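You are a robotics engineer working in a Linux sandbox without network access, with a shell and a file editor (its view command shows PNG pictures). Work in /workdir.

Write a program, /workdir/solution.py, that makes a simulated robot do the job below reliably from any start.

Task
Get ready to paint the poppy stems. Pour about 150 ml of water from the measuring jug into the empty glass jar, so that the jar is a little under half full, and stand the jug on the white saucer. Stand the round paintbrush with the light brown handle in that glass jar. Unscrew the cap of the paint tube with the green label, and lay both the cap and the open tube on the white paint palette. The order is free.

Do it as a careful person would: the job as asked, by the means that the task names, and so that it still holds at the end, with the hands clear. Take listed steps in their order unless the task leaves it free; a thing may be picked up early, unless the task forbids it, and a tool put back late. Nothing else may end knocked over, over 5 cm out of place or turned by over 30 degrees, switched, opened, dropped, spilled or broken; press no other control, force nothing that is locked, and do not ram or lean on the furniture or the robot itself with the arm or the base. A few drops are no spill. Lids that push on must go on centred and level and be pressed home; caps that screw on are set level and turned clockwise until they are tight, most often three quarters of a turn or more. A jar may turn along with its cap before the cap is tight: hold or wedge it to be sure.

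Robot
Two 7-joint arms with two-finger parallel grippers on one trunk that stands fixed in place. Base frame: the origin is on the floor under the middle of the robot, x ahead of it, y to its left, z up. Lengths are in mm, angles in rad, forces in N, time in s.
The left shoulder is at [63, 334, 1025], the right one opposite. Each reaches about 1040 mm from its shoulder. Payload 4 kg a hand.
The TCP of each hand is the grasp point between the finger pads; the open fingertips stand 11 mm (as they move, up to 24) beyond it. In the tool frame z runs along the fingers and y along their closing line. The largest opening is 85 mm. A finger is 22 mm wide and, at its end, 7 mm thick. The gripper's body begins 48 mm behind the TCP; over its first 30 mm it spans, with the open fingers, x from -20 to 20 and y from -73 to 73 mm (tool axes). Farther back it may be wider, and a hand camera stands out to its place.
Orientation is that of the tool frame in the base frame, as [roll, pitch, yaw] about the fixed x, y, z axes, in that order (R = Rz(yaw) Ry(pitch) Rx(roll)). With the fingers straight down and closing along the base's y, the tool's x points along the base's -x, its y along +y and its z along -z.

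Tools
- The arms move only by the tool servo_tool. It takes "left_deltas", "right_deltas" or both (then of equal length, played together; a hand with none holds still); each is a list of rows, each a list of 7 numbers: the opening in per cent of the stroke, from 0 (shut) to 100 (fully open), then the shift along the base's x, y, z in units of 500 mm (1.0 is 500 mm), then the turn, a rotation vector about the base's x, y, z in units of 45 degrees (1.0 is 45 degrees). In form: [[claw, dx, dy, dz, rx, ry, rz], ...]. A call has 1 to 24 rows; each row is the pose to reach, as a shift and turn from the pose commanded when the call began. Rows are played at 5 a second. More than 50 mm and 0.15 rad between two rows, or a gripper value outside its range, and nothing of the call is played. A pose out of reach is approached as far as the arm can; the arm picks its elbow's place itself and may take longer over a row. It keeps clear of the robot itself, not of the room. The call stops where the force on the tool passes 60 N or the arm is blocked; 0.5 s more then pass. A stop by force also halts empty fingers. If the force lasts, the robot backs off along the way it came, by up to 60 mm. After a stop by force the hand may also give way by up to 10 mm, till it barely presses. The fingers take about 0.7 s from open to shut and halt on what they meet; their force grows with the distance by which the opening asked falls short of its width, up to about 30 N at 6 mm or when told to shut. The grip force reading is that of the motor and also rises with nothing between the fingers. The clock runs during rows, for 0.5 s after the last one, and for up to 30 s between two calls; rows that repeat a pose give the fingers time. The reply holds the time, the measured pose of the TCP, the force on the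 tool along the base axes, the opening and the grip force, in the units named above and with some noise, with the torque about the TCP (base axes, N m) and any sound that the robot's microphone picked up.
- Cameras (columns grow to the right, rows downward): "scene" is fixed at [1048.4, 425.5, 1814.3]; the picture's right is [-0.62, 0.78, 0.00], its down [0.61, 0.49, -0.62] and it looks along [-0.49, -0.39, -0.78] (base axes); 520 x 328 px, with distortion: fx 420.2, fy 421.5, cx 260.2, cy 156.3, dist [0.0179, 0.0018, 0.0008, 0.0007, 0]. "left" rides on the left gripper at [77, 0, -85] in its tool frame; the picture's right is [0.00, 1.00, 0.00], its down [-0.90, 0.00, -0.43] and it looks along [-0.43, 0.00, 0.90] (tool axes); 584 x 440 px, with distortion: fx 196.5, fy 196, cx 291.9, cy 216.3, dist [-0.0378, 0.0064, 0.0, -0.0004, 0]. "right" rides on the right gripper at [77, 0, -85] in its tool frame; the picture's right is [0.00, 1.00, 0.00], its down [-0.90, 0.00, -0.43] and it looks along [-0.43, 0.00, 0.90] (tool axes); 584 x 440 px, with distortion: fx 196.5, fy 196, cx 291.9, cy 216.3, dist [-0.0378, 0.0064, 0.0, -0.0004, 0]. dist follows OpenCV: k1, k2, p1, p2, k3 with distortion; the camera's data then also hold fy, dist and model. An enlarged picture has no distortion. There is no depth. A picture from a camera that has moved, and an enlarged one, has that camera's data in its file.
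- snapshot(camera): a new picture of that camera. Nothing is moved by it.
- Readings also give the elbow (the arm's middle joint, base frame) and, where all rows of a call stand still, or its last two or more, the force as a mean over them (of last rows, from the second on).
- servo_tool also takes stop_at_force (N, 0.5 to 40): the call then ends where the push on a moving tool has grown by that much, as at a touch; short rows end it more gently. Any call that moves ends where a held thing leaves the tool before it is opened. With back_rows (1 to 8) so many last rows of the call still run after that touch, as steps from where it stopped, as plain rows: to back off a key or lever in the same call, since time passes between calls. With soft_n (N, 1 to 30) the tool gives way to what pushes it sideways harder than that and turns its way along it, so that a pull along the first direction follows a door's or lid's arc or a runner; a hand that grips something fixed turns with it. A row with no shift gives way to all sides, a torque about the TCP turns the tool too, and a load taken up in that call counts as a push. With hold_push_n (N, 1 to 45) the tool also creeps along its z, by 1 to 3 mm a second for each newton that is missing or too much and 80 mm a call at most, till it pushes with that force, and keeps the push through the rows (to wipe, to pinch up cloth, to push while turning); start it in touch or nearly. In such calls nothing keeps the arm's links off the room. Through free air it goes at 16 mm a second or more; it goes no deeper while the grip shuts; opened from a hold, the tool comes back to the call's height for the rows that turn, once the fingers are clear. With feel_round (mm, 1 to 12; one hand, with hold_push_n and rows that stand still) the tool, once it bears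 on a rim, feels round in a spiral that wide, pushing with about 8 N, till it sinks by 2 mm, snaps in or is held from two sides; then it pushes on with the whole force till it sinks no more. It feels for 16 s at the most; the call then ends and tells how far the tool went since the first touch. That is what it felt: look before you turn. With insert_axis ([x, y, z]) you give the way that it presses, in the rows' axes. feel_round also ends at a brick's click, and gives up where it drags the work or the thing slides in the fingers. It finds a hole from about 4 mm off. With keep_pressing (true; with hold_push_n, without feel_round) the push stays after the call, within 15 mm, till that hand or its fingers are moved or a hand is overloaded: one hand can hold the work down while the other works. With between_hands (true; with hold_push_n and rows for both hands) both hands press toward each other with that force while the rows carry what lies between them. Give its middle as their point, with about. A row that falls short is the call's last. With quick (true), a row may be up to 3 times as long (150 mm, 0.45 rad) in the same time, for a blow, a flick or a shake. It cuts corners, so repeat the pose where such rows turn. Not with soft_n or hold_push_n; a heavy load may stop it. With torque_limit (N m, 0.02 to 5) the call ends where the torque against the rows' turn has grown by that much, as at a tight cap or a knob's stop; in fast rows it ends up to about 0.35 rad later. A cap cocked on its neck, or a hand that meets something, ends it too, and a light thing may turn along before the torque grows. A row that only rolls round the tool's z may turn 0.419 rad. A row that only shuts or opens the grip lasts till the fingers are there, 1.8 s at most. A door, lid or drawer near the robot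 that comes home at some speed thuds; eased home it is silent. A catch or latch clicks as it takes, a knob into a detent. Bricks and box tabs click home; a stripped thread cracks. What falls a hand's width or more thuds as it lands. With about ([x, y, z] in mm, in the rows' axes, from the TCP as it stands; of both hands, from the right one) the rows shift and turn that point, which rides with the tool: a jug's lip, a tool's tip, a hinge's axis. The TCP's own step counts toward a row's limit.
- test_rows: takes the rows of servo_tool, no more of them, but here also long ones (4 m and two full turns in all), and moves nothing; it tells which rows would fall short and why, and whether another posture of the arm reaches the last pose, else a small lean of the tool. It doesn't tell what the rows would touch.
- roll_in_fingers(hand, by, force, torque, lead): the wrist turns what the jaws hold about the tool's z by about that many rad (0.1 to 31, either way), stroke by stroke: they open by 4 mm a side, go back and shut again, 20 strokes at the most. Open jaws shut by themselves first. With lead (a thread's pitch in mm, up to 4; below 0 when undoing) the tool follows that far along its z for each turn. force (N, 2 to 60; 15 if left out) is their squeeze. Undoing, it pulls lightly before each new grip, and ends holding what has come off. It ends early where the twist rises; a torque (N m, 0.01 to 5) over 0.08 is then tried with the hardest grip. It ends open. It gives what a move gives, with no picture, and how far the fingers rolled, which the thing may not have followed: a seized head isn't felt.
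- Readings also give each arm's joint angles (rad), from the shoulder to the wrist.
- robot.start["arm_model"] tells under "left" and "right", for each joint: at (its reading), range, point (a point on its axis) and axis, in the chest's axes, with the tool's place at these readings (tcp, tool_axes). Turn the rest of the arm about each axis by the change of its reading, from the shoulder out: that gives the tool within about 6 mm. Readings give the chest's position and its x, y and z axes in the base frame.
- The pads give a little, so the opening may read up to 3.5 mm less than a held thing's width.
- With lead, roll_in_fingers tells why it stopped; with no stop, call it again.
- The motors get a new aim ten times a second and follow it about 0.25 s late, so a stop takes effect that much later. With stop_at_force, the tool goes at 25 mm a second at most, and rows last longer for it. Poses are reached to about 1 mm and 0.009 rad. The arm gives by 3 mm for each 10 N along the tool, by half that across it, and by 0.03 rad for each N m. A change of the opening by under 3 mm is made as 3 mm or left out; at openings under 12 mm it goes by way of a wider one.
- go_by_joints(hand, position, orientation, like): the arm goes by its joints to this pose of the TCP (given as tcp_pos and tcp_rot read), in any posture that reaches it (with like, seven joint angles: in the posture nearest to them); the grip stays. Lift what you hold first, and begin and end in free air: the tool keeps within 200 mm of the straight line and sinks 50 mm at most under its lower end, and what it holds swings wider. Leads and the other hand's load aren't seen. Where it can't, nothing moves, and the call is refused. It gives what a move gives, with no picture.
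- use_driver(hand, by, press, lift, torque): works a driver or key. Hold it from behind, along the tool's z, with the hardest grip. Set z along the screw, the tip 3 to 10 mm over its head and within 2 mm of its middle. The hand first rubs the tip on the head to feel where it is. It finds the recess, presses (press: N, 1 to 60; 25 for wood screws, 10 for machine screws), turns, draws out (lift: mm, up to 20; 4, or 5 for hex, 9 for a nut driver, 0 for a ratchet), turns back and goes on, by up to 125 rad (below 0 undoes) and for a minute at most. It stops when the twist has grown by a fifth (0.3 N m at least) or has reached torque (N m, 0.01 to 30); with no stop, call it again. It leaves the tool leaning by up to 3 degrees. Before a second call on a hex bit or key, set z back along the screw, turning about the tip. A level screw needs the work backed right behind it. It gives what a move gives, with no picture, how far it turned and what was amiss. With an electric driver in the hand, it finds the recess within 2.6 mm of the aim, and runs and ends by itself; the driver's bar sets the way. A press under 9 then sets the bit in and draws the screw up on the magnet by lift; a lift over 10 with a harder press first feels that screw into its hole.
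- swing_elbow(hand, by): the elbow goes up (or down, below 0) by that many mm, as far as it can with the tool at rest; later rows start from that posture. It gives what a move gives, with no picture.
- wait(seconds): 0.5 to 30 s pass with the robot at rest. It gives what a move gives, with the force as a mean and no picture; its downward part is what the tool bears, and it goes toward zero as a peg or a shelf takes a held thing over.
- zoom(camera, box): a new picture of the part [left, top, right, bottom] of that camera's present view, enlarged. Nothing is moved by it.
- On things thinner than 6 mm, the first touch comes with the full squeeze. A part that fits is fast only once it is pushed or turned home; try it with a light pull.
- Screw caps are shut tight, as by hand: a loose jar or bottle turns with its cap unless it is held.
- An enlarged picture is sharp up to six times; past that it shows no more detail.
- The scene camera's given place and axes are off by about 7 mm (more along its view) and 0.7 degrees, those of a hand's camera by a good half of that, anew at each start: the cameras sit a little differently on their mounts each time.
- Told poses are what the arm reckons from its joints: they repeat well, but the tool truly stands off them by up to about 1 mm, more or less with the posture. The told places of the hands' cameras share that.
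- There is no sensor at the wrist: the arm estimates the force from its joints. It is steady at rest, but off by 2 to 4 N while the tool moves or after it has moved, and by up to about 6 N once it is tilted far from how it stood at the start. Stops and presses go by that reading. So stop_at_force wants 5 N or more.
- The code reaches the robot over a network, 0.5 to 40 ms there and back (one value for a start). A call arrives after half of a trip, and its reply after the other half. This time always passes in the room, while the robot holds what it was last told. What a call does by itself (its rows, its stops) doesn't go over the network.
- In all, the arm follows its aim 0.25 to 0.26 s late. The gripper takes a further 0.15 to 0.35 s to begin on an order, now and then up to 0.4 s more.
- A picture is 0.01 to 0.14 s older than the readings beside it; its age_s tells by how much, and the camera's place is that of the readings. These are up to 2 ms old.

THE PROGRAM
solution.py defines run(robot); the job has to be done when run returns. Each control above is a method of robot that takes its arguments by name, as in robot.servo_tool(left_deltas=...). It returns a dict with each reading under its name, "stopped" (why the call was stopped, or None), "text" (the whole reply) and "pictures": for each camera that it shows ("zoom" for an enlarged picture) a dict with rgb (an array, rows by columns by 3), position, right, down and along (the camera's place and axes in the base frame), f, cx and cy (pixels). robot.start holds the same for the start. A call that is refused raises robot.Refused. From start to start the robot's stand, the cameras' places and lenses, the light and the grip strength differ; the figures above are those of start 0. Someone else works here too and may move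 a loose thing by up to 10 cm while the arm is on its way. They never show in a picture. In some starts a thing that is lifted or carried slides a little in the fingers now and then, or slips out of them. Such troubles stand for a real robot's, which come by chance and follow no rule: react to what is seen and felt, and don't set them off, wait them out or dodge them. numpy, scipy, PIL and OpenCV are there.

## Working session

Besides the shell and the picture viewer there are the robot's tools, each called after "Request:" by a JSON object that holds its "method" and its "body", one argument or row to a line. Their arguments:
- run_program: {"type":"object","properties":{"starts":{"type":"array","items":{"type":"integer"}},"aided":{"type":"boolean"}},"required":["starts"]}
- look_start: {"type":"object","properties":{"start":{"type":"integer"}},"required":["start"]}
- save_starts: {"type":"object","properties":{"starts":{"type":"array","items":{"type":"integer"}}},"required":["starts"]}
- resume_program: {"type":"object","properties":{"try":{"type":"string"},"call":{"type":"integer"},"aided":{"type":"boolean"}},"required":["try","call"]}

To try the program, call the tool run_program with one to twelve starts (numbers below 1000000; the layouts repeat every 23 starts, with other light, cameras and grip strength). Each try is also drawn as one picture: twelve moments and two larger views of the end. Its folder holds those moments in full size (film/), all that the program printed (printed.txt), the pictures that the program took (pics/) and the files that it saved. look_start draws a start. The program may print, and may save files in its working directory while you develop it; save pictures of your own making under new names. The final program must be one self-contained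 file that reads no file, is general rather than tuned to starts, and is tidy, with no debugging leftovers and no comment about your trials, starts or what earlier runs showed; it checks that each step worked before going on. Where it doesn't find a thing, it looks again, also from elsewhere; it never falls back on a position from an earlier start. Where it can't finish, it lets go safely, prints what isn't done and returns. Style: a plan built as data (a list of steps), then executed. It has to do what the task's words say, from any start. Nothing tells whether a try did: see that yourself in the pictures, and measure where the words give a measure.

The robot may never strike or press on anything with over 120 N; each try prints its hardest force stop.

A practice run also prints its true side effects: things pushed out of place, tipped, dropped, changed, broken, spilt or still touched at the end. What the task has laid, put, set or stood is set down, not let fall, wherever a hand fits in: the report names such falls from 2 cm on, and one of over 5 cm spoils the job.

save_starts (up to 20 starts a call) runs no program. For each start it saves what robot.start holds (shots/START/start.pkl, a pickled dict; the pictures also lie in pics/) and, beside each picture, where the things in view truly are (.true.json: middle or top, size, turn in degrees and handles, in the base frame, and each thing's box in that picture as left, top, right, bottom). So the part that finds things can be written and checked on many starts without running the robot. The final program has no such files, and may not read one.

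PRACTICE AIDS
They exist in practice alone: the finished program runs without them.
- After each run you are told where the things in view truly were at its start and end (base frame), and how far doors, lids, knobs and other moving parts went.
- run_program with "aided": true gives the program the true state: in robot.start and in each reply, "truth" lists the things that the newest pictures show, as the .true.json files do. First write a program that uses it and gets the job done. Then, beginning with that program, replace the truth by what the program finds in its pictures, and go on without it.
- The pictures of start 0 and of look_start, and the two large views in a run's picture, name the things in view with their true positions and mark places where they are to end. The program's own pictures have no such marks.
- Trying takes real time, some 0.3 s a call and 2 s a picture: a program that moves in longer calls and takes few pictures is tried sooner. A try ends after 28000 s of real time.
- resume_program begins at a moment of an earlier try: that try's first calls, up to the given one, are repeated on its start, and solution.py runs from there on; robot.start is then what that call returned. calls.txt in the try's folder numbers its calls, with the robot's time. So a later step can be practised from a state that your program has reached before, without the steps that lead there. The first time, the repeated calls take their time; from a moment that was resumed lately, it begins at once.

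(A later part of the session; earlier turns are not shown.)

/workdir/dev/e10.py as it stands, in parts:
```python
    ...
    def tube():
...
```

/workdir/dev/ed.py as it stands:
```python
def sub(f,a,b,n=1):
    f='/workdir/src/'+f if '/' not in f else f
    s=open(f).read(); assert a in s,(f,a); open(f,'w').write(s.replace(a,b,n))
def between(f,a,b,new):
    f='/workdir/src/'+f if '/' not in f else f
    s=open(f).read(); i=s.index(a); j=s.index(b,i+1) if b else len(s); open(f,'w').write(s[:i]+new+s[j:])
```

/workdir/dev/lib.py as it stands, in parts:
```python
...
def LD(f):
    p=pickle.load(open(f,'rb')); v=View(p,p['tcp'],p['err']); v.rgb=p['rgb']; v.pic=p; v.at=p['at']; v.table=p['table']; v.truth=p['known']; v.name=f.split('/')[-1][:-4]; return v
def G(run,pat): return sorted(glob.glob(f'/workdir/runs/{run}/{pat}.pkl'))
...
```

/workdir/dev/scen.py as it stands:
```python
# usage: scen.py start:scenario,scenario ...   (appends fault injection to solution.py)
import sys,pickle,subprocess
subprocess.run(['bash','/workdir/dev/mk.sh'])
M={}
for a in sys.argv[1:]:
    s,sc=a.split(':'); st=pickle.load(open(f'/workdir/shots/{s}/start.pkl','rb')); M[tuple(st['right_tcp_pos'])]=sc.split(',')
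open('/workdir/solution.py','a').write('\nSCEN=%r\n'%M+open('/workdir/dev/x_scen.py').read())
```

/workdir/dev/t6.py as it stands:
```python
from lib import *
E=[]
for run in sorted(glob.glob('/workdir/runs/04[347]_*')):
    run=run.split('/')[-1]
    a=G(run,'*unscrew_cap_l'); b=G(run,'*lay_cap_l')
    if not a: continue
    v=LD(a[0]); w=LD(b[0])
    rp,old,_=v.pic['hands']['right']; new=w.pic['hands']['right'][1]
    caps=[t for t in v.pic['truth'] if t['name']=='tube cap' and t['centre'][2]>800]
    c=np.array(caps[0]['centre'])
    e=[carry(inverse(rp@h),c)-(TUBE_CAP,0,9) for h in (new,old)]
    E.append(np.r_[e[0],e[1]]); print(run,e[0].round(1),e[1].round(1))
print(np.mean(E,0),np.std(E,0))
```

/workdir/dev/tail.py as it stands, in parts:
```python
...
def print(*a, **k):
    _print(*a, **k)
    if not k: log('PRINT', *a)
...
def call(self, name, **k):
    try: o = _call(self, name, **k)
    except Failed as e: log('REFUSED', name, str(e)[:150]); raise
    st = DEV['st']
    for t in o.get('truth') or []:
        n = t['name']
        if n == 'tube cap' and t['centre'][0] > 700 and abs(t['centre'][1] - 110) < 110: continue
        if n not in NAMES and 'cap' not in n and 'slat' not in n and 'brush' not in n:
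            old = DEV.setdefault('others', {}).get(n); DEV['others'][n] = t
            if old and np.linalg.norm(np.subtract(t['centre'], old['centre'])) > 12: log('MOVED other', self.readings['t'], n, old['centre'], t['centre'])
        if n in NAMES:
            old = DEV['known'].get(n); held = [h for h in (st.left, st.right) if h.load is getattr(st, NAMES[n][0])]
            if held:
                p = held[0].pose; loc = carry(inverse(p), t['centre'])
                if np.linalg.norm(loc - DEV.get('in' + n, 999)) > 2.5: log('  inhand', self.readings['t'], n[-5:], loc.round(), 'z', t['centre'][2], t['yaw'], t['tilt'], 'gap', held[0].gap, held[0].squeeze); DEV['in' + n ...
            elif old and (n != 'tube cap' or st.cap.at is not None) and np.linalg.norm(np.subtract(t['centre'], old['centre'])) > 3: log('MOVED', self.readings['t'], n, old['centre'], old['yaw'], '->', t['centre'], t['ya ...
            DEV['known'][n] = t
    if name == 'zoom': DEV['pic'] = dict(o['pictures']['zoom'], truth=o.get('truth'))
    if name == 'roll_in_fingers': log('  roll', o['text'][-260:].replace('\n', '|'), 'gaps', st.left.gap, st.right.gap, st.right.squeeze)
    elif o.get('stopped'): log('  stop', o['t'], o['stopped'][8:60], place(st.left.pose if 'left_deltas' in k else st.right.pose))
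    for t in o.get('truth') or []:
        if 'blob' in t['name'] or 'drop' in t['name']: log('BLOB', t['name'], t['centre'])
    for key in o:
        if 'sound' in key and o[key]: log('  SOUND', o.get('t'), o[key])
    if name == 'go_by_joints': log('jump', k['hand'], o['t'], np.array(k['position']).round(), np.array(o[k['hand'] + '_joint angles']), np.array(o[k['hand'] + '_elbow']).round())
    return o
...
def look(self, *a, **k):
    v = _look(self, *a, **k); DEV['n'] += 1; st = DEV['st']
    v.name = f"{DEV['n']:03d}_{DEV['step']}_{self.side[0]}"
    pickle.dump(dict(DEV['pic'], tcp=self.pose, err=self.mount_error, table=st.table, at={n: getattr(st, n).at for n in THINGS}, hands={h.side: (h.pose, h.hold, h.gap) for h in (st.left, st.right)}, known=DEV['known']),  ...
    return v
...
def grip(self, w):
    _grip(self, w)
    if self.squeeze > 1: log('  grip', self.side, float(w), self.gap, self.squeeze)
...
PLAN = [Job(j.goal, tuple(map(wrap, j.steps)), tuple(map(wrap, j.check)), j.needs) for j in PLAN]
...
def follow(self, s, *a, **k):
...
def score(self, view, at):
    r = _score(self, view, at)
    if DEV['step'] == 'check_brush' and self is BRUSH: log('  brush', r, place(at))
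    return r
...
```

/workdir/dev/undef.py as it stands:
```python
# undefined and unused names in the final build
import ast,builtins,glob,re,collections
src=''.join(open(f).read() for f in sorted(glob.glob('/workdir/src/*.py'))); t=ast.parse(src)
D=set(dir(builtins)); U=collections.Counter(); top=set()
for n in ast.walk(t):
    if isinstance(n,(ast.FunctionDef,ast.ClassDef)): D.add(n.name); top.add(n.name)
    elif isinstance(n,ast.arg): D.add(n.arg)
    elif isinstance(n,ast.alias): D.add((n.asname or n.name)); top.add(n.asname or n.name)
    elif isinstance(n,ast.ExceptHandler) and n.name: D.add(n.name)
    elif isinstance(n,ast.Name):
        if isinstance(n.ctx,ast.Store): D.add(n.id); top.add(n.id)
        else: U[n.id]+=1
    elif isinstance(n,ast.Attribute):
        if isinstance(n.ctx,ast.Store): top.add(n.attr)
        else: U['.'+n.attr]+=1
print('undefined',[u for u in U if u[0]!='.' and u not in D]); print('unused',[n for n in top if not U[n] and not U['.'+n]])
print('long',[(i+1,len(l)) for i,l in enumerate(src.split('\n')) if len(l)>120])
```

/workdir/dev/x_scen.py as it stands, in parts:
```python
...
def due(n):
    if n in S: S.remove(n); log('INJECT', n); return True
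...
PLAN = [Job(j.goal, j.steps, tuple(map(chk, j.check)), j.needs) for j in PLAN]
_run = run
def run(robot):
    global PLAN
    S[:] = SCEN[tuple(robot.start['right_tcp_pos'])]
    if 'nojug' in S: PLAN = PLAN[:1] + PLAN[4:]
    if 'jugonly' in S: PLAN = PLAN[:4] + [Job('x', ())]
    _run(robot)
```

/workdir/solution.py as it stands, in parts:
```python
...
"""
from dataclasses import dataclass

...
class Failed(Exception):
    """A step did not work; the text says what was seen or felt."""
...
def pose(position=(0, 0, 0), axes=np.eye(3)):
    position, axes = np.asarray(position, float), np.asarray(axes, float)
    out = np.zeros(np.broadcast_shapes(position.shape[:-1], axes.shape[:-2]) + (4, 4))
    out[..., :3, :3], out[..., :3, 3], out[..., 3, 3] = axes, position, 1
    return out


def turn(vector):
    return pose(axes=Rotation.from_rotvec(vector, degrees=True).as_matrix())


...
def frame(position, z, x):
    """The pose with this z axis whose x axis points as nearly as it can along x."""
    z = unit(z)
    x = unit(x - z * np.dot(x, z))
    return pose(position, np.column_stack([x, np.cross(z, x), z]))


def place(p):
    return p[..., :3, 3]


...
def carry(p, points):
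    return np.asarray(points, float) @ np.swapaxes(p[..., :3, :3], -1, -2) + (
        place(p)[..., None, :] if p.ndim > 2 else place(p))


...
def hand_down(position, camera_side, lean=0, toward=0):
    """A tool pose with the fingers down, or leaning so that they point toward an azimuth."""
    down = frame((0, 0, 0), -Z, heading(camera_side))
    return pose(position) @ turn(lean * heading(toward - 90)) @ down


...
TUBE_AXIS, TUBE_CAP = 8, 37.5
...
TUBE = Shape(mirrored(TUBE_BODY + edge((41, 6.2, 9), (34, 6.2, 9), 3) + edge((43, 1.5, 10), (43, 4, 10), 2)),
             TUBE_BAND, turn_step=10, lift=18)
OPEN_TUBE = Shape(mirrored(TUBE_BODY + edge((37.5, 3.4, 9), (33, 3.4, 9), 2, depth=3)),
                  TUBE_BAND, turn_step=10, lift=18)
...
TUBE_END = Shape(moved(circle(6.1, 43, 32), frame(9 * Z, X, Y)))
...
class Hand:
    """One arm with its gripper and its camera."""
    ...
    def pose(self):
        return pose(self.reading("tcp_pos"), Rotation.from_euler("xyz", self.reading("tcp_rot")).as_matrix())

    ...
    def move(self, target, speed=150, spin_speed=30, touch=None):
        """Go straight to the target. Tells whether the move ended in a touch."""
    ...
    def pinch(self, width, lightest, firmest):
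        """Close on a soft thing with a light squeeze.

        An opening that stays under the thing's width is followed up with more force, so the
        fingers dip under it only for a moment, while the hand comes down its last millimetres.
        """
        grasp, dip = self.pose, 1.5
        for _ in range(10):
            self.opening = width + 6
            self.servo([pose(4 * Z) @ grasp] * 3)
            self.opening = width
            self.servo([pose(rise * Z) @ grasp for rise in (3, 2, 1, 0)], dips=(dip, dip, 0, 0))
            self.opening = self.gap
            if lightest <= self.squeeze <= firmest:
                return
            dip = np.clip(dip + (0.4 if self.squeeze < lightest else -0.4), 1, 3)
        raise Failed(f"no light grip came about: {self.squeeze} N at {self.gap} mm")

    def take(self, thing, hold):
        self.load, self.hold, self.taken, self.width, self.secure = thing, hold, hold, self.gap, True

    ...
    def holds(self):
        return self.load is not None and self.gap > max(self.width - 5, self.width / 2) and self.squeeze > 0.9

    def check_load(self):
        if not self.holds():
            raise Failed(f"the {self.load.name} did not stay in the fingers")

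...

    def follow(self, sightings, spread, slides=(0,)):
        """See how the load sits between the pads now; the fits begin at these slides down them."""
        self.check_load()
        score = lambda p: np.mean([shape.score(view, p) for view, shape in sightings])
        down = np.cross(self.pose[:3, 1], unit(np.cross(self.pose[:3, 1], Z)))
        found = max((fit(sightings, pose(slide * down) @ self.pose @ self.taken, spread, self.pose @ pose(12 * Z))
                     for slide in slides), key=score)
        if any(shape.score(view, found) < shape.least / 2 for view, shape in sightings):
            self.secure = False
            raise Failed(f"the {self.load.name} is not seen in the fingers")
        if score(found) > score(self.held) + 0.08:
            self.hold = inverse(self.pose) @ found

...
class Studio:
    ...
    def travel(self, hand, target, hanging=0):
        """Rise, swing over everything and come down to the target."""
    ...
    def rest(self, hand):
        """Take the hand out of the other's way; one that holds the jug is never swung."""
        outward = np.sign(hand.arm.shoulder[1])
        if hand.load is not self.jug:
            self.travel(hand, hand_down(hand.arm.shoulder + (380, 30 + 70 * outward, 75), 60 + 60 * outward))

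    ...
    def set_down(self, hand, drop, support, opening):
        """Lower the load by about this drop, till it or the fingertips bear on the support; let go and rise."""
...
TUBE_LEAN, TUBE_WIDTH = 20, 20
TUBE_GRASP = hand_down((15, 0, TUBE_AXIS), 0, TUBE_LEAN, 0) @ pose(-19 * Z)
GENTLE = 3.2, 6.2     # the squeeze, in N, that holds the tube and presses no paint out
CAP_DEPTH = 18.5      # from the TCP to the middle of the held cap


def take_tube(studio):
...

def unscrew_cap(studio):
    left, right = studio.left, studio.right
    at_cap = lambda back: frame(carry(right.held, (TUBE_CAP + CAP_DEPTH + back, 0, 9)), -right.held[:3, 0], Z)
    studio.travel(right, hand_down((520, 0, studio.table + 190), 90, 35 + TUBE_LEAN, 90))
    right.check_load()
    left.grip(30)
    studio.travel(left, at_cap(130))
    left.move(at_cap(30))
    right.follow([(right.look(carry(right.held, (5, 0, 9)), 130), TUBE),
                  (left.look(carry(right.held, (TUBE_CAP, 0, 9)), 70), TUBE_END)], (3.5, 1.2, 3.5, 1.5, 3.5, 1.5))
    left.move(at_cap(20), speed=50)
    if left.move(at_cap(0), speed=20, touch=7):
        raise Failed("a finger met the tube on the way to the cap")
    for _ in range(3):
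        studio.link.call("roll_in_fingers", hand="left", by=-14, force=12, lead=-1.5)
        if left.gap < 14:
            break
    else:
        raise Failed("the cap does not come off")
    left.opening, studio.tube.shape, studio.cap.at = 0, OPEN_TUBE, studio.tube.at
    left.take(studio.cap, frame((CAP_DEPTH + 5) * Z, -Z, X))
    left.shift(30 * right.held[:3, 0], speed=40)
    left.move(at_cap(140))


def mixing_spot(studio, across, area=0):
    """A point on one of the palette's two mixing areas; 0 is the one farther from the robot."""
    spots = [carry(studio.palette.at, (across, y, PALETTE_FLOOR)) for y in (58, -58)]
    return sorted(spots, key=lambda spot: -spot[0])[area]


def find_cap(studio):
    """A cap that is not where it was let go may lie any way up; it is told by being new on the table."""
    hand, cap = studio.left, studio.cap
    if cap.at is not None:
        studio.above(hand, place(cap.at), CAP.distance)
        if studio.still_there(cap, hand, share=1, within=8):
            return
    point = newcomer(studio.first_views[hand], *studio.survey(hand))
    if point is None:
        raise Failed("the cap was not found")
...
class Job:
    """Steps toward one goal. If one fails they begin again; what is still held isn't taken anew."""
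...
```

```bash
cd /workdir/dev && cat >> t6.py <<'E'
D=[]
for run in sorted(glob.glob('/workdir/runs/04[347]_*')):
    run=run.split('/')[-1]
    v=LD(G(run,'*unscrew_cap_l')[0]); w=LD(G(run,'*lay_cap_l')[0])
    old=v.pic['hands']['right'][1]; new=w.pic['hands']['right'][1]
    D.append([np.linalg.norm(carry(new,P)-carry(old,P),axis=1).mean() for P in (TUBE.points,TUBE_END.points)])
print(np.sort(np.mean(D,1)).round(1))
E
python3 t6.py | tail -2; cat > e1.py <<'E'
from ed import *
import glob
g=lambda k: glob.glob(f'/workdir/src/{k}_*')[0]
sub(g('a'),'from dataclasses import dataclass','from contextlib import suppress\nfrom dataclasses import dataclass')
sub(g('e'),'''    def follow(self, sightings, spread, slides=(0,)):
        """See how the load sits between the pads now; the fits begin at these slides down them."""''',
'''    def follow(self, sightings, spread, slides=(0,), slack=0):
        """See how the load sits between the pads now, and note it if it has moved by more than the slack.

        The fits begin at these slides down the pads.
        """''')
sub(g('e'),'''        if score(found) > score(self.held) + 0.08:
''','''        points = np.vstack([shape.points for _, shape in sightings])
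        shift = np.linalg.norm(carry(found, points) - carry(self.held, points), axis=1).mean()
        if shift > slack and score(found) > score(self.held) + 0.08:
''')
sub(g('e'),'''        for _ in range(10):
            self.opening = width + 6''','''        for _ in range(14):
            self.opening = width + 6''')
sub(g('h'),'GENTLE = 3.2, 6.2 ','GENTLE = 3.9, 6.2 ')
sub(g('h'),'''CAP_DEPTH = 18.5      # from the TCP to the middle of the held cap
''','''CAP_DEPTH = 18.5      # from the TCP to the middle of the held cap
CAP_SEAT = frame((TUBE_CAP, 0, 8.3), (-1, 0, -0.05), Z)     # the cap's middle, with z into the tube
''')
between(g('h'),'def unscrew_cap(studio):','def mixing_spot(','''def unscrew_cap(studio):
    left, right = studio.left, studio.right
    at_cap = lambda back: right.held @ CAP_SEAT @ pose(-(CAP_DEPTH + back) * Z)
    studio.travel(right, hand_down((520, 0, studio.table + 190), 90, 32 + TUBE_LEAN, 90))
    right.check_load()
    left.grip(30)
    studio.travel(left, at_cap(130))
    left.move(at_cap(30))
    sightings = [(right.look(carry(right.held, (5, 0, 9)), 130), TUBE),
                 (left.look(place(right.held @ CAP_SEAT), 70), TUBE_END)]
    right.follow(sightings, (3.5, 1.2, 3.5, 1.5, 3.5, 1.5), slack=4.5)
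    left.move(at_cap(20), speed=50)
    if left.move(at_cap(0), speed=20, touch=7):
        raise Failed("a finger met the tube on the way to the cap")
    for _ in range(3):
        studio.link.call("roll_in_fingers", hand="left", by=-14, force=12, lead=-1.5)
        if left.gap < 14:
            break
    if not 9 < left.gap < 14:
        raise Failed(f"the fingers stand at {left.gap} mm, not on a cap that has come off")
    left.opening, studio.cap.at = 0, studio.tube.at
    left.take(studio.cap, frame((CAP_DEPTH + 5) * Z, -Z, X))
    with suppress(Failed):      # the readings tell afterwards which hand holds what
        left.shift(-75 * left.pose[:3, 2], speed=40)
        left.move(at_cap(140))
    if not right.holds():
        return_tube(studio)
        raise Failed("the tube went along with its cap")
    studio.tube.shape = OPEN_TUBE


def return_tube(studio):
    """Lay the closed tube, which the left hand has by its cap, back; it folds flat as its tail lands."""
    left, right = studio.left, studio.right
    right.load = None
    studio.rest(right)
    studio.travel(left, pose(55 * Z) @ studio.tube.at @ CAP_SEAT @ turn(-35 * Y) @ pose(-CAP_DEPTH * Z))
    studio.set_down(left, 55, studio.table, 30)


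''')
sub('/workdir/dev/x_scen.py','_run = run\n','''_pinch = Hand.pinch
def pinch(self, w, lo, hi):
    if due('weak'):
        try: return _pinch(self, w + 0.3, 1.3, 2.4)
        except Failed: pass
    return _pinch(self, w, lo, hi)
Hand.pinch = pinch
_run = run
''')
sub('/workdir/dev/x_scen.py',"    if 'jugonly' in S","    if 'tubeonly' in S: PLAN = PLAN[:1] + PLAN[4:7] + [Job('x', ())]\n    if 'jugonly' in S")
sub('/workdir/dev/tail.py',"o['text'][-260:]","o['text'][-90:]")
E
python3 e1.py && python3 undef.py && python3 scen.py 0:weak,tubeonly 3:weak,tubeonly 4:weak,tubeonly 11:weak,tubeonly 14:weak,tubeonly 15:weak,tubeonly && python3 -m py_compile ../solution.py && echo ok
```

```text
[-0.82 -0.23 -0.68  0.47  0.03 -0.87] [1.19 0.69 1.5  0.68 0.77 0.49]
[1.1 1.2 1.7 1.7 1.8 1.8 1.9 2.1 2.1 2.1 2.3 2.4 2.4 2.5 2.6 2.7 2.7 2.7 3.1 3.1 3.6 3.6 3.8 3.8 4.3]
undefined []
unused ['run', '__init__', '_']
long []
1494 solution.py
ok
```

```bash
cd /workdir; ls; ls src dev; wc -l src/*.py; cat src/h_tube.py
```

```text
__pycache__
dev
pics
runs
shots
solution.py
src
start0
truth.txt
v
dev:
b.sh
base.py
cal.py
e1.py
e10.py
e2.py
e3.py
e4.py
e5.py
e6.py
e7.py
e8.py
e9.py
ed.py
f1.py
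f2.py
f3.py
final_v1.py
fj.py
gj.py
gx.py
gx2.py
gx3.py
gx4.py
gx5.py
held.pkl
kin.py
lg.sh
lib.py
mg.py
mk.sh
mont.py
rig.py
scen.py
sm.sh
start.py
t1.py
t10.py
t2.py
t3.py
t4.py
t5.py
t6.py
t7.py
t8.py
t9.py
tail.py
tools.py
undef.py
vol.py
x_dropcap.py
x_probe.py
x_scen.py

src:
a_geometry.py
b_view.py
c_shapes.py
d_calib.py
e_robot.py
f_studio.py
g_water.py
h_tube.py
i_brush.py
j_plan.py
   95 src/a_geometry.py
   41 src/b_view.py
  323 src/c_shapes.py
   82 src/d_calib.py
  245 src/e_robot.py
  145 src/f_studio.py
  177 src/g_water.py
  140 src/h_tube.py
   77 src/i_brush.py
   60 src/j_plan.py
 1385 total


# ---------------------------------------------------------------- the steps: tube and cap

TUBE_LEAN, TUBE_WIDTH = 20, 20
TUBE_GRASP = hand_down((15, 0, TUBE_AXIS), 0, TUBE_LEAN, 0) @ pose(-19 * Z)
GENTLE = 3.9, 6.2     # the squeeze, in N, that holds the tube and presses no paint out
CAP_DEPTH = 18.5      # from the TCP to the middle of the held cap
CAP_SEAT = frame((TUBE_CAP, 0, 8.3), (-1, 0, -0.05), Z)     # the cap's middle, with z into the tube


def take_tube(studio):
    hand, tube = studio.right, studio.tube
    if hand.has(tube):
        return
    put_back(studio, hand)
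    studio.rest(studio.left)
    studio.find(tube, hand)
    studio.reach_for(tube, hand, TUBE_GRASP, 32, 70)
    studio.feel_down(hand, tube, TUBE_GRASP)
    hand.pinch(TUBE_WIDTH, *GENTLE)
    studio.lift(hand, tube, 40)


def unscrew_cap(studio):
    left, right = studio.left, studio.right
    at_cap = lambda back: right.held @ CAP_SEAT @ pose(-(CAP_DEPTH + back) * Z)
    studio.travel(right, hand_down((520, 0, studio.table + 190), 90, 32 + TUBE_LEAN, 90))
    right.check_load()
    left.grip(30)
    studio.travel(left, at_cap(130))
    left.move(at_cap(30))
    sightings = [(right.look(carry(right.held, (5, 0, 9)), 130), TUBE),
                 (left.look(place(right.held @ CAP_SEAT), 70), TUBE_END)]
    right.follow(sightings, (3.5, 1.2, 3.5, 1.5, 3.5, 1.5), slack=4.5)
    left.move(at_cap(20), speed=50)
    if left.move(at_cap(0), speed=20, touch=7):
        raise Failed("a finger met the tube on the way to the cap")
    for _ in range(3):
        studio.link.call("roll_in_fingers", hand="left", by=-14, force=12, lead=-1.5)
        if left.gap < 14:
            break
    if not 9 < left.gap < 14:
        raise Failed(f"the fingers stand at {left.gap} mm, not on a cap that has come off")
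    left.opening, studio.cap.at = 0, studio.tube.at
    left.take(studio.cap, frame((CAP_DEPTH + 5) * Z, -Z, X))
    with suppress(Failed):      # the readings tell afterwards which hand holds what
        left.shift(-75 * left.pose[:3, 2], speed=40)
        left.move(at_cap(140))
    if not right.holds():
        return_tube(studio)
        raise Failed("the tube went along with its cap")
    studio.tube.shape = OPEN_TUBE


def return_tube(studio):
    """Lay the closed tube, which the left hand has by its cap, back; it folds flat as its tail lands."""
    left, right = studio.left, studio.right
    right.load = None
    studio.rest(right)
    studio.travel(left, pose(55 * Z) @ studio.tube.at @ CAP_SEAT @ turn(-35 * Y) @ pose(-CAP_DEPTH * Z))
    studio.set_down(left, 55, studio.table, 30)


def mixing_spot(studio, across, area=0):
    """A point on one of the palette's two mixing areas; 0 is the one farther from the robot."""
    spots = [carry(studio.palette.at, (across, y, PALETTE_FLOOR)) for y in (58, -58)]
    return sorted(spots, key=lambda spot: -spot[0])[area]


def find_cap(studio):
    """A cap that is not where it was let go may lie any way up; it is told by being new on the table."""
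    hand, cap = studio.left, studio.cap
    if cap.at is not None:
        studio.above(hand, place(cap.at), CAP.distance)
        if studio.still_there(cap, hand, share=1, within=8):
            return
    point = newcomer(studio.first_views[hand], *studio.survey(hand))
    if point is None:
        raise Failed("the cap was not found")
    cap.at = pose(np.r_[point[:2], studio.table + 7])


def take_cap(studio):
    hand, cap = studio.left, studio.cap
    if hand.has(cap):
        return
    cap.at = None
    find_cap(studio)
    grasp = hand_down(FINGERTIPS * Z, azimuth(place(cap.at) - hand.arm.shoulder))
    hand.grip(32)
    studio.travel(hand, pose(35 * Z) @ cap.at @ grasp)
    studio.feel_down(hand, cap, grasp, doubt=12)
    hand.grip(0)
    if not 9 < hand.gap < 16:
        raise Failed(f"the fingers closed to {hand.gap} mm, not on the cap")
    studio.lift(hand, cap, 40)


def lay_on_palette(studio, hand, target, opening):
    studio.travel(hand, pose(110 * Z) @ target)
    if not studio.still_there(studio.palette, hand, share=0.5, within=15):
        raise Failed("the palette is no longer where it was")
    hand.move(pose(16 * Z) @ target, speed=60)
    studio.set_down(hand, 16, studio.table + PALETTE_FLOOR, opening)


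def lay_cap(studio):
    studio.find(studio.palette, studio.left)
    lay_on_palette(studio, studio.left, hand_down(mixing_spot(studio, -35) + (CAP_DEPTH + 5) * Z, 0), 26)


def check_on_palette(studio, thing):
    studio.find(studio.palette, studio.left)
    across, along, _ = carry(inverse(studio.palette.at), place(thing.at))
    if abs(across) > 100 or abs(along) > 140:
        raise Failed(f"the {thing.name} does not lie on the palette")


def check_cap(studio):
    find_cap(studio)
    check_on_palette(studio, studio.cap)


def lay_tube(studio):
    hand = studio.right
    if apart(place(hand.pose), place(studio.palette.at)) < 250:
        studio.rest(hand)
    studio.find(studio.palette, studio.left)
    studio.rest(studio.left)
    spot = mixing_spot(studio, 58)
    outward = azimuth(spot - hand.arm.shoulder)
    target = hand_down(spot + 10 * heading(outward) + 8.5 * Z, outward, 30, outward) @ pose(-19 * Z)
    lay_on_palette(studio, hand, target, 32)


def check_tube(studio):
    studio.rest(studio.right)
    studio.find(studio.tube, studio.left)
    check_on_palette(studio, studio.tube)
```

Request:
{"method": "run_program", "body": {
  "starts": [0,3,4,11,14,15],
  "aided": true
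}}

```text
start 0: the program ran to its end; ended at 301 s after 91 calls; force stops 0; side effects: none; picture: runs/052_start0/film.png
truly, at the start (base frame, mm): measuring jug middle [580.0, -295.0, 822.0], turned -90.0 degrees; glass jar middle [640.0, -160.0, 802.0], turned -90.0 degrees; saucer middle [780.0, -410.0, 760.0], turned -90.0 degrees; round paintbrush middle [578.0, -26.0, 769.0], turned 168.0 degrees; sap green paint tube middle [511.0, -143.0, 757.0], turned 1.0 degrees; paint palette middle [517.0, 366.0, 765.0], turned -84.0 degrees
truly, at the end (base frame, mm): measuring jug middle [580.0, -295.0, 822.0], turned -90.0 degrees; glass jar middle [640.0, -160.0, 802.0], turned -90.0 degrees; saucer middle [780.0, -410.0, 760.0], turned -90.0 degrees; round paintbrush middle [578.0, -26.0, 769.0], turned 168.0 degrees; sap green paint tube middle [575.0, 307.0, 768.0], turned 142.0 degrees; paint palette middle [517.0, 366.0, 765.0], turned -84.0 degrees; tube cap middle [570.0, 402.0, 766.0], turned -90.0 degrees; palette lid middle [516.0, 362.0, 754.0], turned -84.0 degrees; pencil sketch middle [564.0, 641.0, 750.0], its own corners [[447.0, 780.0, 751.0], [472.0, 484.0, 750.0], [681.0, 502.0, 750.0], [656.0, 798.0, 750.0]], 100% lying open
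truly, parts that move: poppy page turns from 0 (shut) to 160 (open) degrees: -0 at the start, -0 to -0 on the way, -0 at the end
All done.

start 3: the program ran to its end; ended at 304 s after 93 calls; force stops 0; side effects: none; picture: runs/052_start3/film.png
truly, at the start (base frame, mm): measuring jug middle [580.0, -295.0, 822.0], turned -90.0 degrees; glass jar middle [640.0, -160.0, 802.0], turned -90.0 degrees; saucer middle [780.0, -410.0, 760.0], turned -90.0 degrees; round paintbrush middle [578.0, -26.0, 769.0], turned 168.0 degrees; sap green paint tube middle [511.0, -143.0, 757.0], turned 1.0 degrees; paint palette middle [517.0, 366.0, 765.0], turned -84.0 degrees; poppy page middle [589.0, 69.0, 765.0], turned to -0.0 degrees (shut 0.0, open 160.0); sketchbook middle [583.0, 80.0, 761.0], turned -61.0 degrees; tube cap middle [510.0, -104.0, 759.0], turned 1.0 degrees; palette lid middle [516.0, 362.0, 754.0], turned -84.0 degrees
truly, at the end (base frame, mm): measuring jug middle [580.0, -295.0, 822.0], turned -90.0 degrees; glass jar middle [640.0, -160.0, 802.0], turned -90.0 degrees; saucer middle [780.0, -410.0, 760.0], turned -90.0 degrees; round paintbrush middle [578.0, -26.0, 769.0], turned 168.0 degrees; sap green paint tube middle [575.0, 305.0, 768.0], turned 140.0 degrees; paint palette middle [517.0, 366.0, 765.0], turned -84.0 degrees; tube cap middle [571.0, 404.0, 766.0], turned -90.0 degrees; palette lid middle [516.0, 362.0, 754.0], turned -84.0 degrees; pencil sketch middle [564.0, 641.0, 750.0], its own corners [[447.0, 780.0, 751.0], [472.0, 484.0, 750.0], [681.0, 502.0, 750.0], [656.0, 798.0, 750.0]], 100% lying open
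truly, parts that move: poppy page turns from 0 (shut) to 160 (open) degrees: -0 at the start, -0 to -0 on the way, -0 at the end; bamboo slats turns from 62 (shut) to 0 (open) degrees: 62.3 at the start, 62.3 to 62.3 on the way, 62.3 at the end
All done.

start 4: the program ran to its end; ended at 287 s after 93 calls; force stops 0; side effects: none; picture: runs/052_start4/film.png
truly, at the start (base frame, mm): measuring jug middle [530.0, -345.0, 822.0], turned -90.0 degrees; glass jar middle [590.0, -210.0, 802.0], turned -90.0 degrees; saucer middle [730.0, -460.0, 760.0], turned -90.0 degrees; round paintbrush middle [528.0, -76.0, 769.0], turned 168.0 degrees; sap green paint tube middle [461.0, -193.0, 757.0], turned 1.0 degrees; paint palette middle [467.0, 316.0, 765.0], turned -84.0 degrees; tube cap middle [460.0, -154.0, 759.0], turned 1.0 degrees; poppy page middle [539.0, 19.0, 765.0], turned to -0.0 degrees (shut 0.0, open 160.0); sketchbook middle [533.0, 30.0, 761.0], turned -61.0 degrees; poppy study card middle [700.0, -280.0, 750.0], turned -86.0 degrees
truly, at the end (base frame, mm): measuring jug middle [530.0, -345.0, 822.0], turned -90.0 degrees; glass jar middle [590.0, -210.0, 802.0], turned -90.0 degrees; saucer middle [730.0, -460.0, 760.0], turned -90.0 degrees; round paintbrush middle [528.0, -76.0, 769.0], turned 168.0 degrees; sap green paint tube middle [526.0, 256.0, 768.0], turned -38.0 degrees; paint palette middle [467.0, 316.0, 765.0], turned -84.0 degrees; tube cap middle [520.0, 354.0, 766.0], turned 90.0 degrees; palette lid middle [466.0, 312.0, 754.0], turned -84.0 degrees; pencil sketch middle [514.0, 591.0, 750.0], its own corners [[397.0, 730.0, 751.0], [422.0, 434.0, 750.0], [631.0, 452.0, 750.0], [606.0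, 748.0, 750.0]], 100% lying open; poppy study card middle [700.0, -280.0, 750.0], turned -86.0 degrees
truly, parts that move: poppy page turns from 0 (shut) to 160 (open) degrees: -0 at the start, -0 to -0 on the way, -0 at the end; brass hook turns from 0 (shut) to 80 (open) degrees: 80 at the start, 80 to 80 on the way, 80 at the end; bamboo slats turns from 62 (shut) to 0 (open) degrees: 62.3 at the start, 62.3 to 62.3 on the way, 62.3 at the end; bamboo slats turns from 30 (shut) to 0 (open) degrees: 2.3 at the start, 2.3 to 2.3 on the way, 2.3 at the end
All done.

start 11: the program ran to its end; ended at 286 s after 92 calls; force stops 0; side effects: none; picture: runs/052_start11/film.png
truly, at the start (base frame, mm): measuring jug middle [530.0, -295.0, 822.0], turned -90.0 degrees; glass jar middle [590.0, -160.0, 802.0], turned -90.0 degrees; saucer middle [730.0, -410.0, 760.0], turned -90.0 degrees; round paintbrush middle [528.0, -26.0, 769.0], turned 168.0 degrees; sap green paint tube middle [461.0, -143.0, 757.0], turned 1.0 degrees; paint palette middle [467.0, 366.0, 765.0], turned -84.0 degrees; poppy page middle [539.0, 69.0, 765.0], turned to -0.0 degrees (shut 0.0, open 160.0); sketchbook middle [533.0, 80.0, 761.0], turned -61.0 degrees; tube cap middle [460.0, -104.0, 759.0], turned 1.0 degrees
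truly, at the end (base frame, mm): measuring jug middle [530.0, -295.0, 822.0], turned -90.0 degrees; glass jar middle [590.0, -160.0, 802.0], turned -90.0 degrees; saucer middle [730.0, -410.0, 760.0], turned -90.0 degrees; round paintbrush middle [528.0, -26.0, 769.0], turned 168.0 degrees; sap green paint tube middle [524.0, 308.0, 768.0], turned -37.0 degrees; paint palette middle [467.0, 366.0, 765.0], turned -84.0 degrees; tube cap middle [521.0, 402.0, 766.0], turned 90.0 degrees; palette lid middle [466.0, 362.0, 754.0], turned -84.0 degrees; pencil sketch middle [514.0, 641.0, 750.0], its own corners [[397.0, 780.0, 751.0], [422.0, 484.0, 750.0], [631.0, 502.0, 750.0], [606.0, 798.0, 750.0]], 100% lying open; terracotta water pot middle [695.0, 280.0, 795.0], turned -90.0 degrees
truly, parts that move: poppy page turns from 0 (shut) to 160 (open) degrees: -0 at the start, -0 to -0 on the way, -0 at the end; bamboo slats turns from 62 (shut) to 0 (open) degrees: 62.3 at the start, 62.3 to 62.3 on the way, 62.3 at the end; bamboo slats turns from 115 (shut) to 0 (open) degrees: 115.5 at the start, 115.5 to 115.5 on the way, 115.5 at the end; bamboo slats turns from 30 (shut) to 0 (open) degrees: 2.3 at the start, 2.3 to 2.3 on the way, 2.3 at the end; bamboo slats turns from 30 (shut) to 0 (open) degrees: -0 at the start, -0 to -0 on the way, -0 at the end
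All done.

start 14: the program ran to its end; ended at 551 s after 254 calls; force stops 0; side effects: none; picture: runs/052_start14/film.png
truly, at the start (base frame, mm): measuring jug middle [530.0, -345.0, 822.0], turned -90.0 degrees; glass jar middle [590.0, -210.0, 802.0], turned -90.0 degrees; saucer middle [730.0, -460.0, 760.0], turned -90.0 degrees; round paintbrush middle [528.0, -76.0, 769.0], turned 168.0 degrees; sap green paint tube middle [461.0, -193.0, 757.0], turned 1.0 degrees; paint palette middle [467.0, 316.0, 765.0], turned -84.0 degrees; poppy page middle [539.0, 19.0, 765.0], turned to -0.0 degrees (shut 0.0, open 160.0); sketchbook middle [533.0, 30.0, 761.0], turned -61.0 degrees; violet paint tube middle [712.0, 125.0, 760.0], turned 6.0 degrees; terracotta water pot middle [695.0, 230.0, 795.0], turned -90.0 degrees; cobalt blue paint tube middle [739.0, 128.0, 765.0], turned -41.0 degrees; mauve paint tube middle [748.0, 105.0, 767.0], turned -51.0 degrees; orange paint tube middle [737.0, 55.0, 754.0], turned -82.0 degrees; tube cap middle [754.0, 83.0, 760.0], turned 97.0 degrees; wooden paint box middle [749.0, 124.0, 765.0], turned -84.0 degrees; lemon yellow paint tube middle [752.0, 44.0, 757.0], turned -80.0 degrees
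truly, at the end (base frame, mm): measuring jug middle [530.0, -345.0, 822.0], turned -90.0 degrees; glass jar middle [590.0, -210.0, 802.0], turned -90.0 degrees; saucer middle [730.0, -460.0, 760.0], turned -90.0 degrees; round paintbrush middle [528.0, -76.0, 769.0], turned 168.0 degrees; sap green paint tube middle [454.0, 31.0, 773.0], turned 39.0 degrees; paint palette middle [467.0, 316.0, 765.0], turned -84.0 degrees; palette lid middle [466.0, 312.0, 754.0], turned -84.0 degrees; pencil sketch middle [514.0, 591.0, 750.0], its own corners [[397.0, 730.0, 751.0], [422.0, 434.0, 750.0], [631.0, 452.0, 750.0], [606.0, 748.0, 750.0]], 100% lying open; poppy study card middle [700.0, -280.0, 750.0], turned -86.0 degrees
truly, parts that move: poppy page turns from 0 (shut) to 160 (open) degrees: -0 at the start, -0 to -0 on the way, -0 at the end; brass hook turns from 0 (shut) to 80 (open) degrees: 80 at the start, 80 to 80 on the way, 80 at the end; bamboo slats turns from 62 (shut) to 0 (open) degrees: 62.3 at the start, 62.3 to 62.3 on the way, 62.3 at the end; bamboo slats turns from 115 (shut) to 0 (open) degrees: 115.5 at the start, 115.5 to 115.5 on the way, 115.5 at the end; bamboo slats turns from 30 (shut) to 0 (open) degrees: 2.3 at the start, 2.3 to 2.3 on the way, 2.3 at the end; bamboo slats turns from 62 (shut) to 0 (open) degrees: 62.3 at the start, 62.3 to 62.3 on the way, 62.3 at the end
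unscrew_cap: the fingers stand at 0.0 mm, not on a cap that has come off
take_tube: no light grip came about: 0.1 N at 20.0 mm
take_tube: no light grip came about: 0.1 N at 19.7 mm
take_tube: no light grip came about: 0.0 N at 20.0 mm
take_tube: no light grip came about: 0.1 N at 19.7 mm
take_tube: no light grip came about: 0.1 N at 20.3 mm
Not done: the green tube is open; the cap is on the palette; the open tube is on the palette

start 15: the program ran to its end; ended at 284 s after 91 calls; force stops 0; side effects: none; picture: runs/052_start15/film.png
truly, at the start (base frame, mm): measuring jug middle [530.0, -295.0, 822.0], turned -90.0 degrees; glass jar middle [590.0, -160.0, 802.0], turned -90.0 degrees; saucer middle [730.0, -410.0, 760.0], turned -90.0 degrees; round paintbrush middle [528.0, -26.0, 769.0], turned 168.0 degrees; sap green paint tube middle [461.0, -143.0, 757.0], turned 1.0 degrees; paint palette middle [467.0, 366.0, 765.0], turned -84.0 degrees; poppy page middle [539.0, 69.0, 765.0], turned to -0.0 degrees (shut 0.0, open 160.0); sketchbook middle [533.0, 80.0, 761.0], turned -61.0 degrees; poppy study card middle [700.0, -230.0, 750.0], turned -86.0 degrees
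truly, at the end (base frame, mm): measuring jug middle [530.0, -295.0, 822.0], turned -90.0 degrees; glass jar middle [590.0, -160.0, 802.0], turned -90.0 degrees; saucer middle [730.0, -410.0, 760.0], turned -90.0 degrees; round paintbrush middle [528.0, -26.0, 769.0], turned 168.0 degrees; sap green paint tube middle [528.0, 308.0, 768.0], turned -36.0 degrees; paint palette middle [467.0, 366.0, 765.0], turned -84.0 degrees; tube cap middle [515.0, 405.0, 766.0], turned 90.0 degrees; palette lid middle [466.0, 362.0, 754.0], turned -84.0 degrees; pencil sketch middle [514.0, 641.0, 750.0], its own corners [[397.0, 780.0, 751.0], [422.0, 484.0, 750.0], [631.0, 502.0, 750.0], [606.0, 798.0, 750.0]], 100% lying open; terracotta water pot middle [695.0, 280.0, 795.0], turned -90.0 degrees
truly, parts that move: poppy page turns from 0 (shut) to 160 (open) degrees: -0 at the start, -0 to -0 on the way, -0 at the end; bamboo slats turns from 62 (shut) to 0 (open) degrees: 62.3 at the start, 62.3 to 62.3 on the way, 62.3 at the end; bamboo slats turns from 115 (shut) to 0 (open) degrees: 115.5 at the start, 115.5 to 115.5 on the way, 115.5 at the end; bamboo slats turns from 30 (shut) to 0 (open) degrees: 2.3 at the start, 2.3 to 2.3 on the way, 2.3 at the end; bamboo slats turns from 30 (shut) to 0 (open) degrees: -0 at the start, -0 to -0 on the way, -0 at the end
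All done.
```

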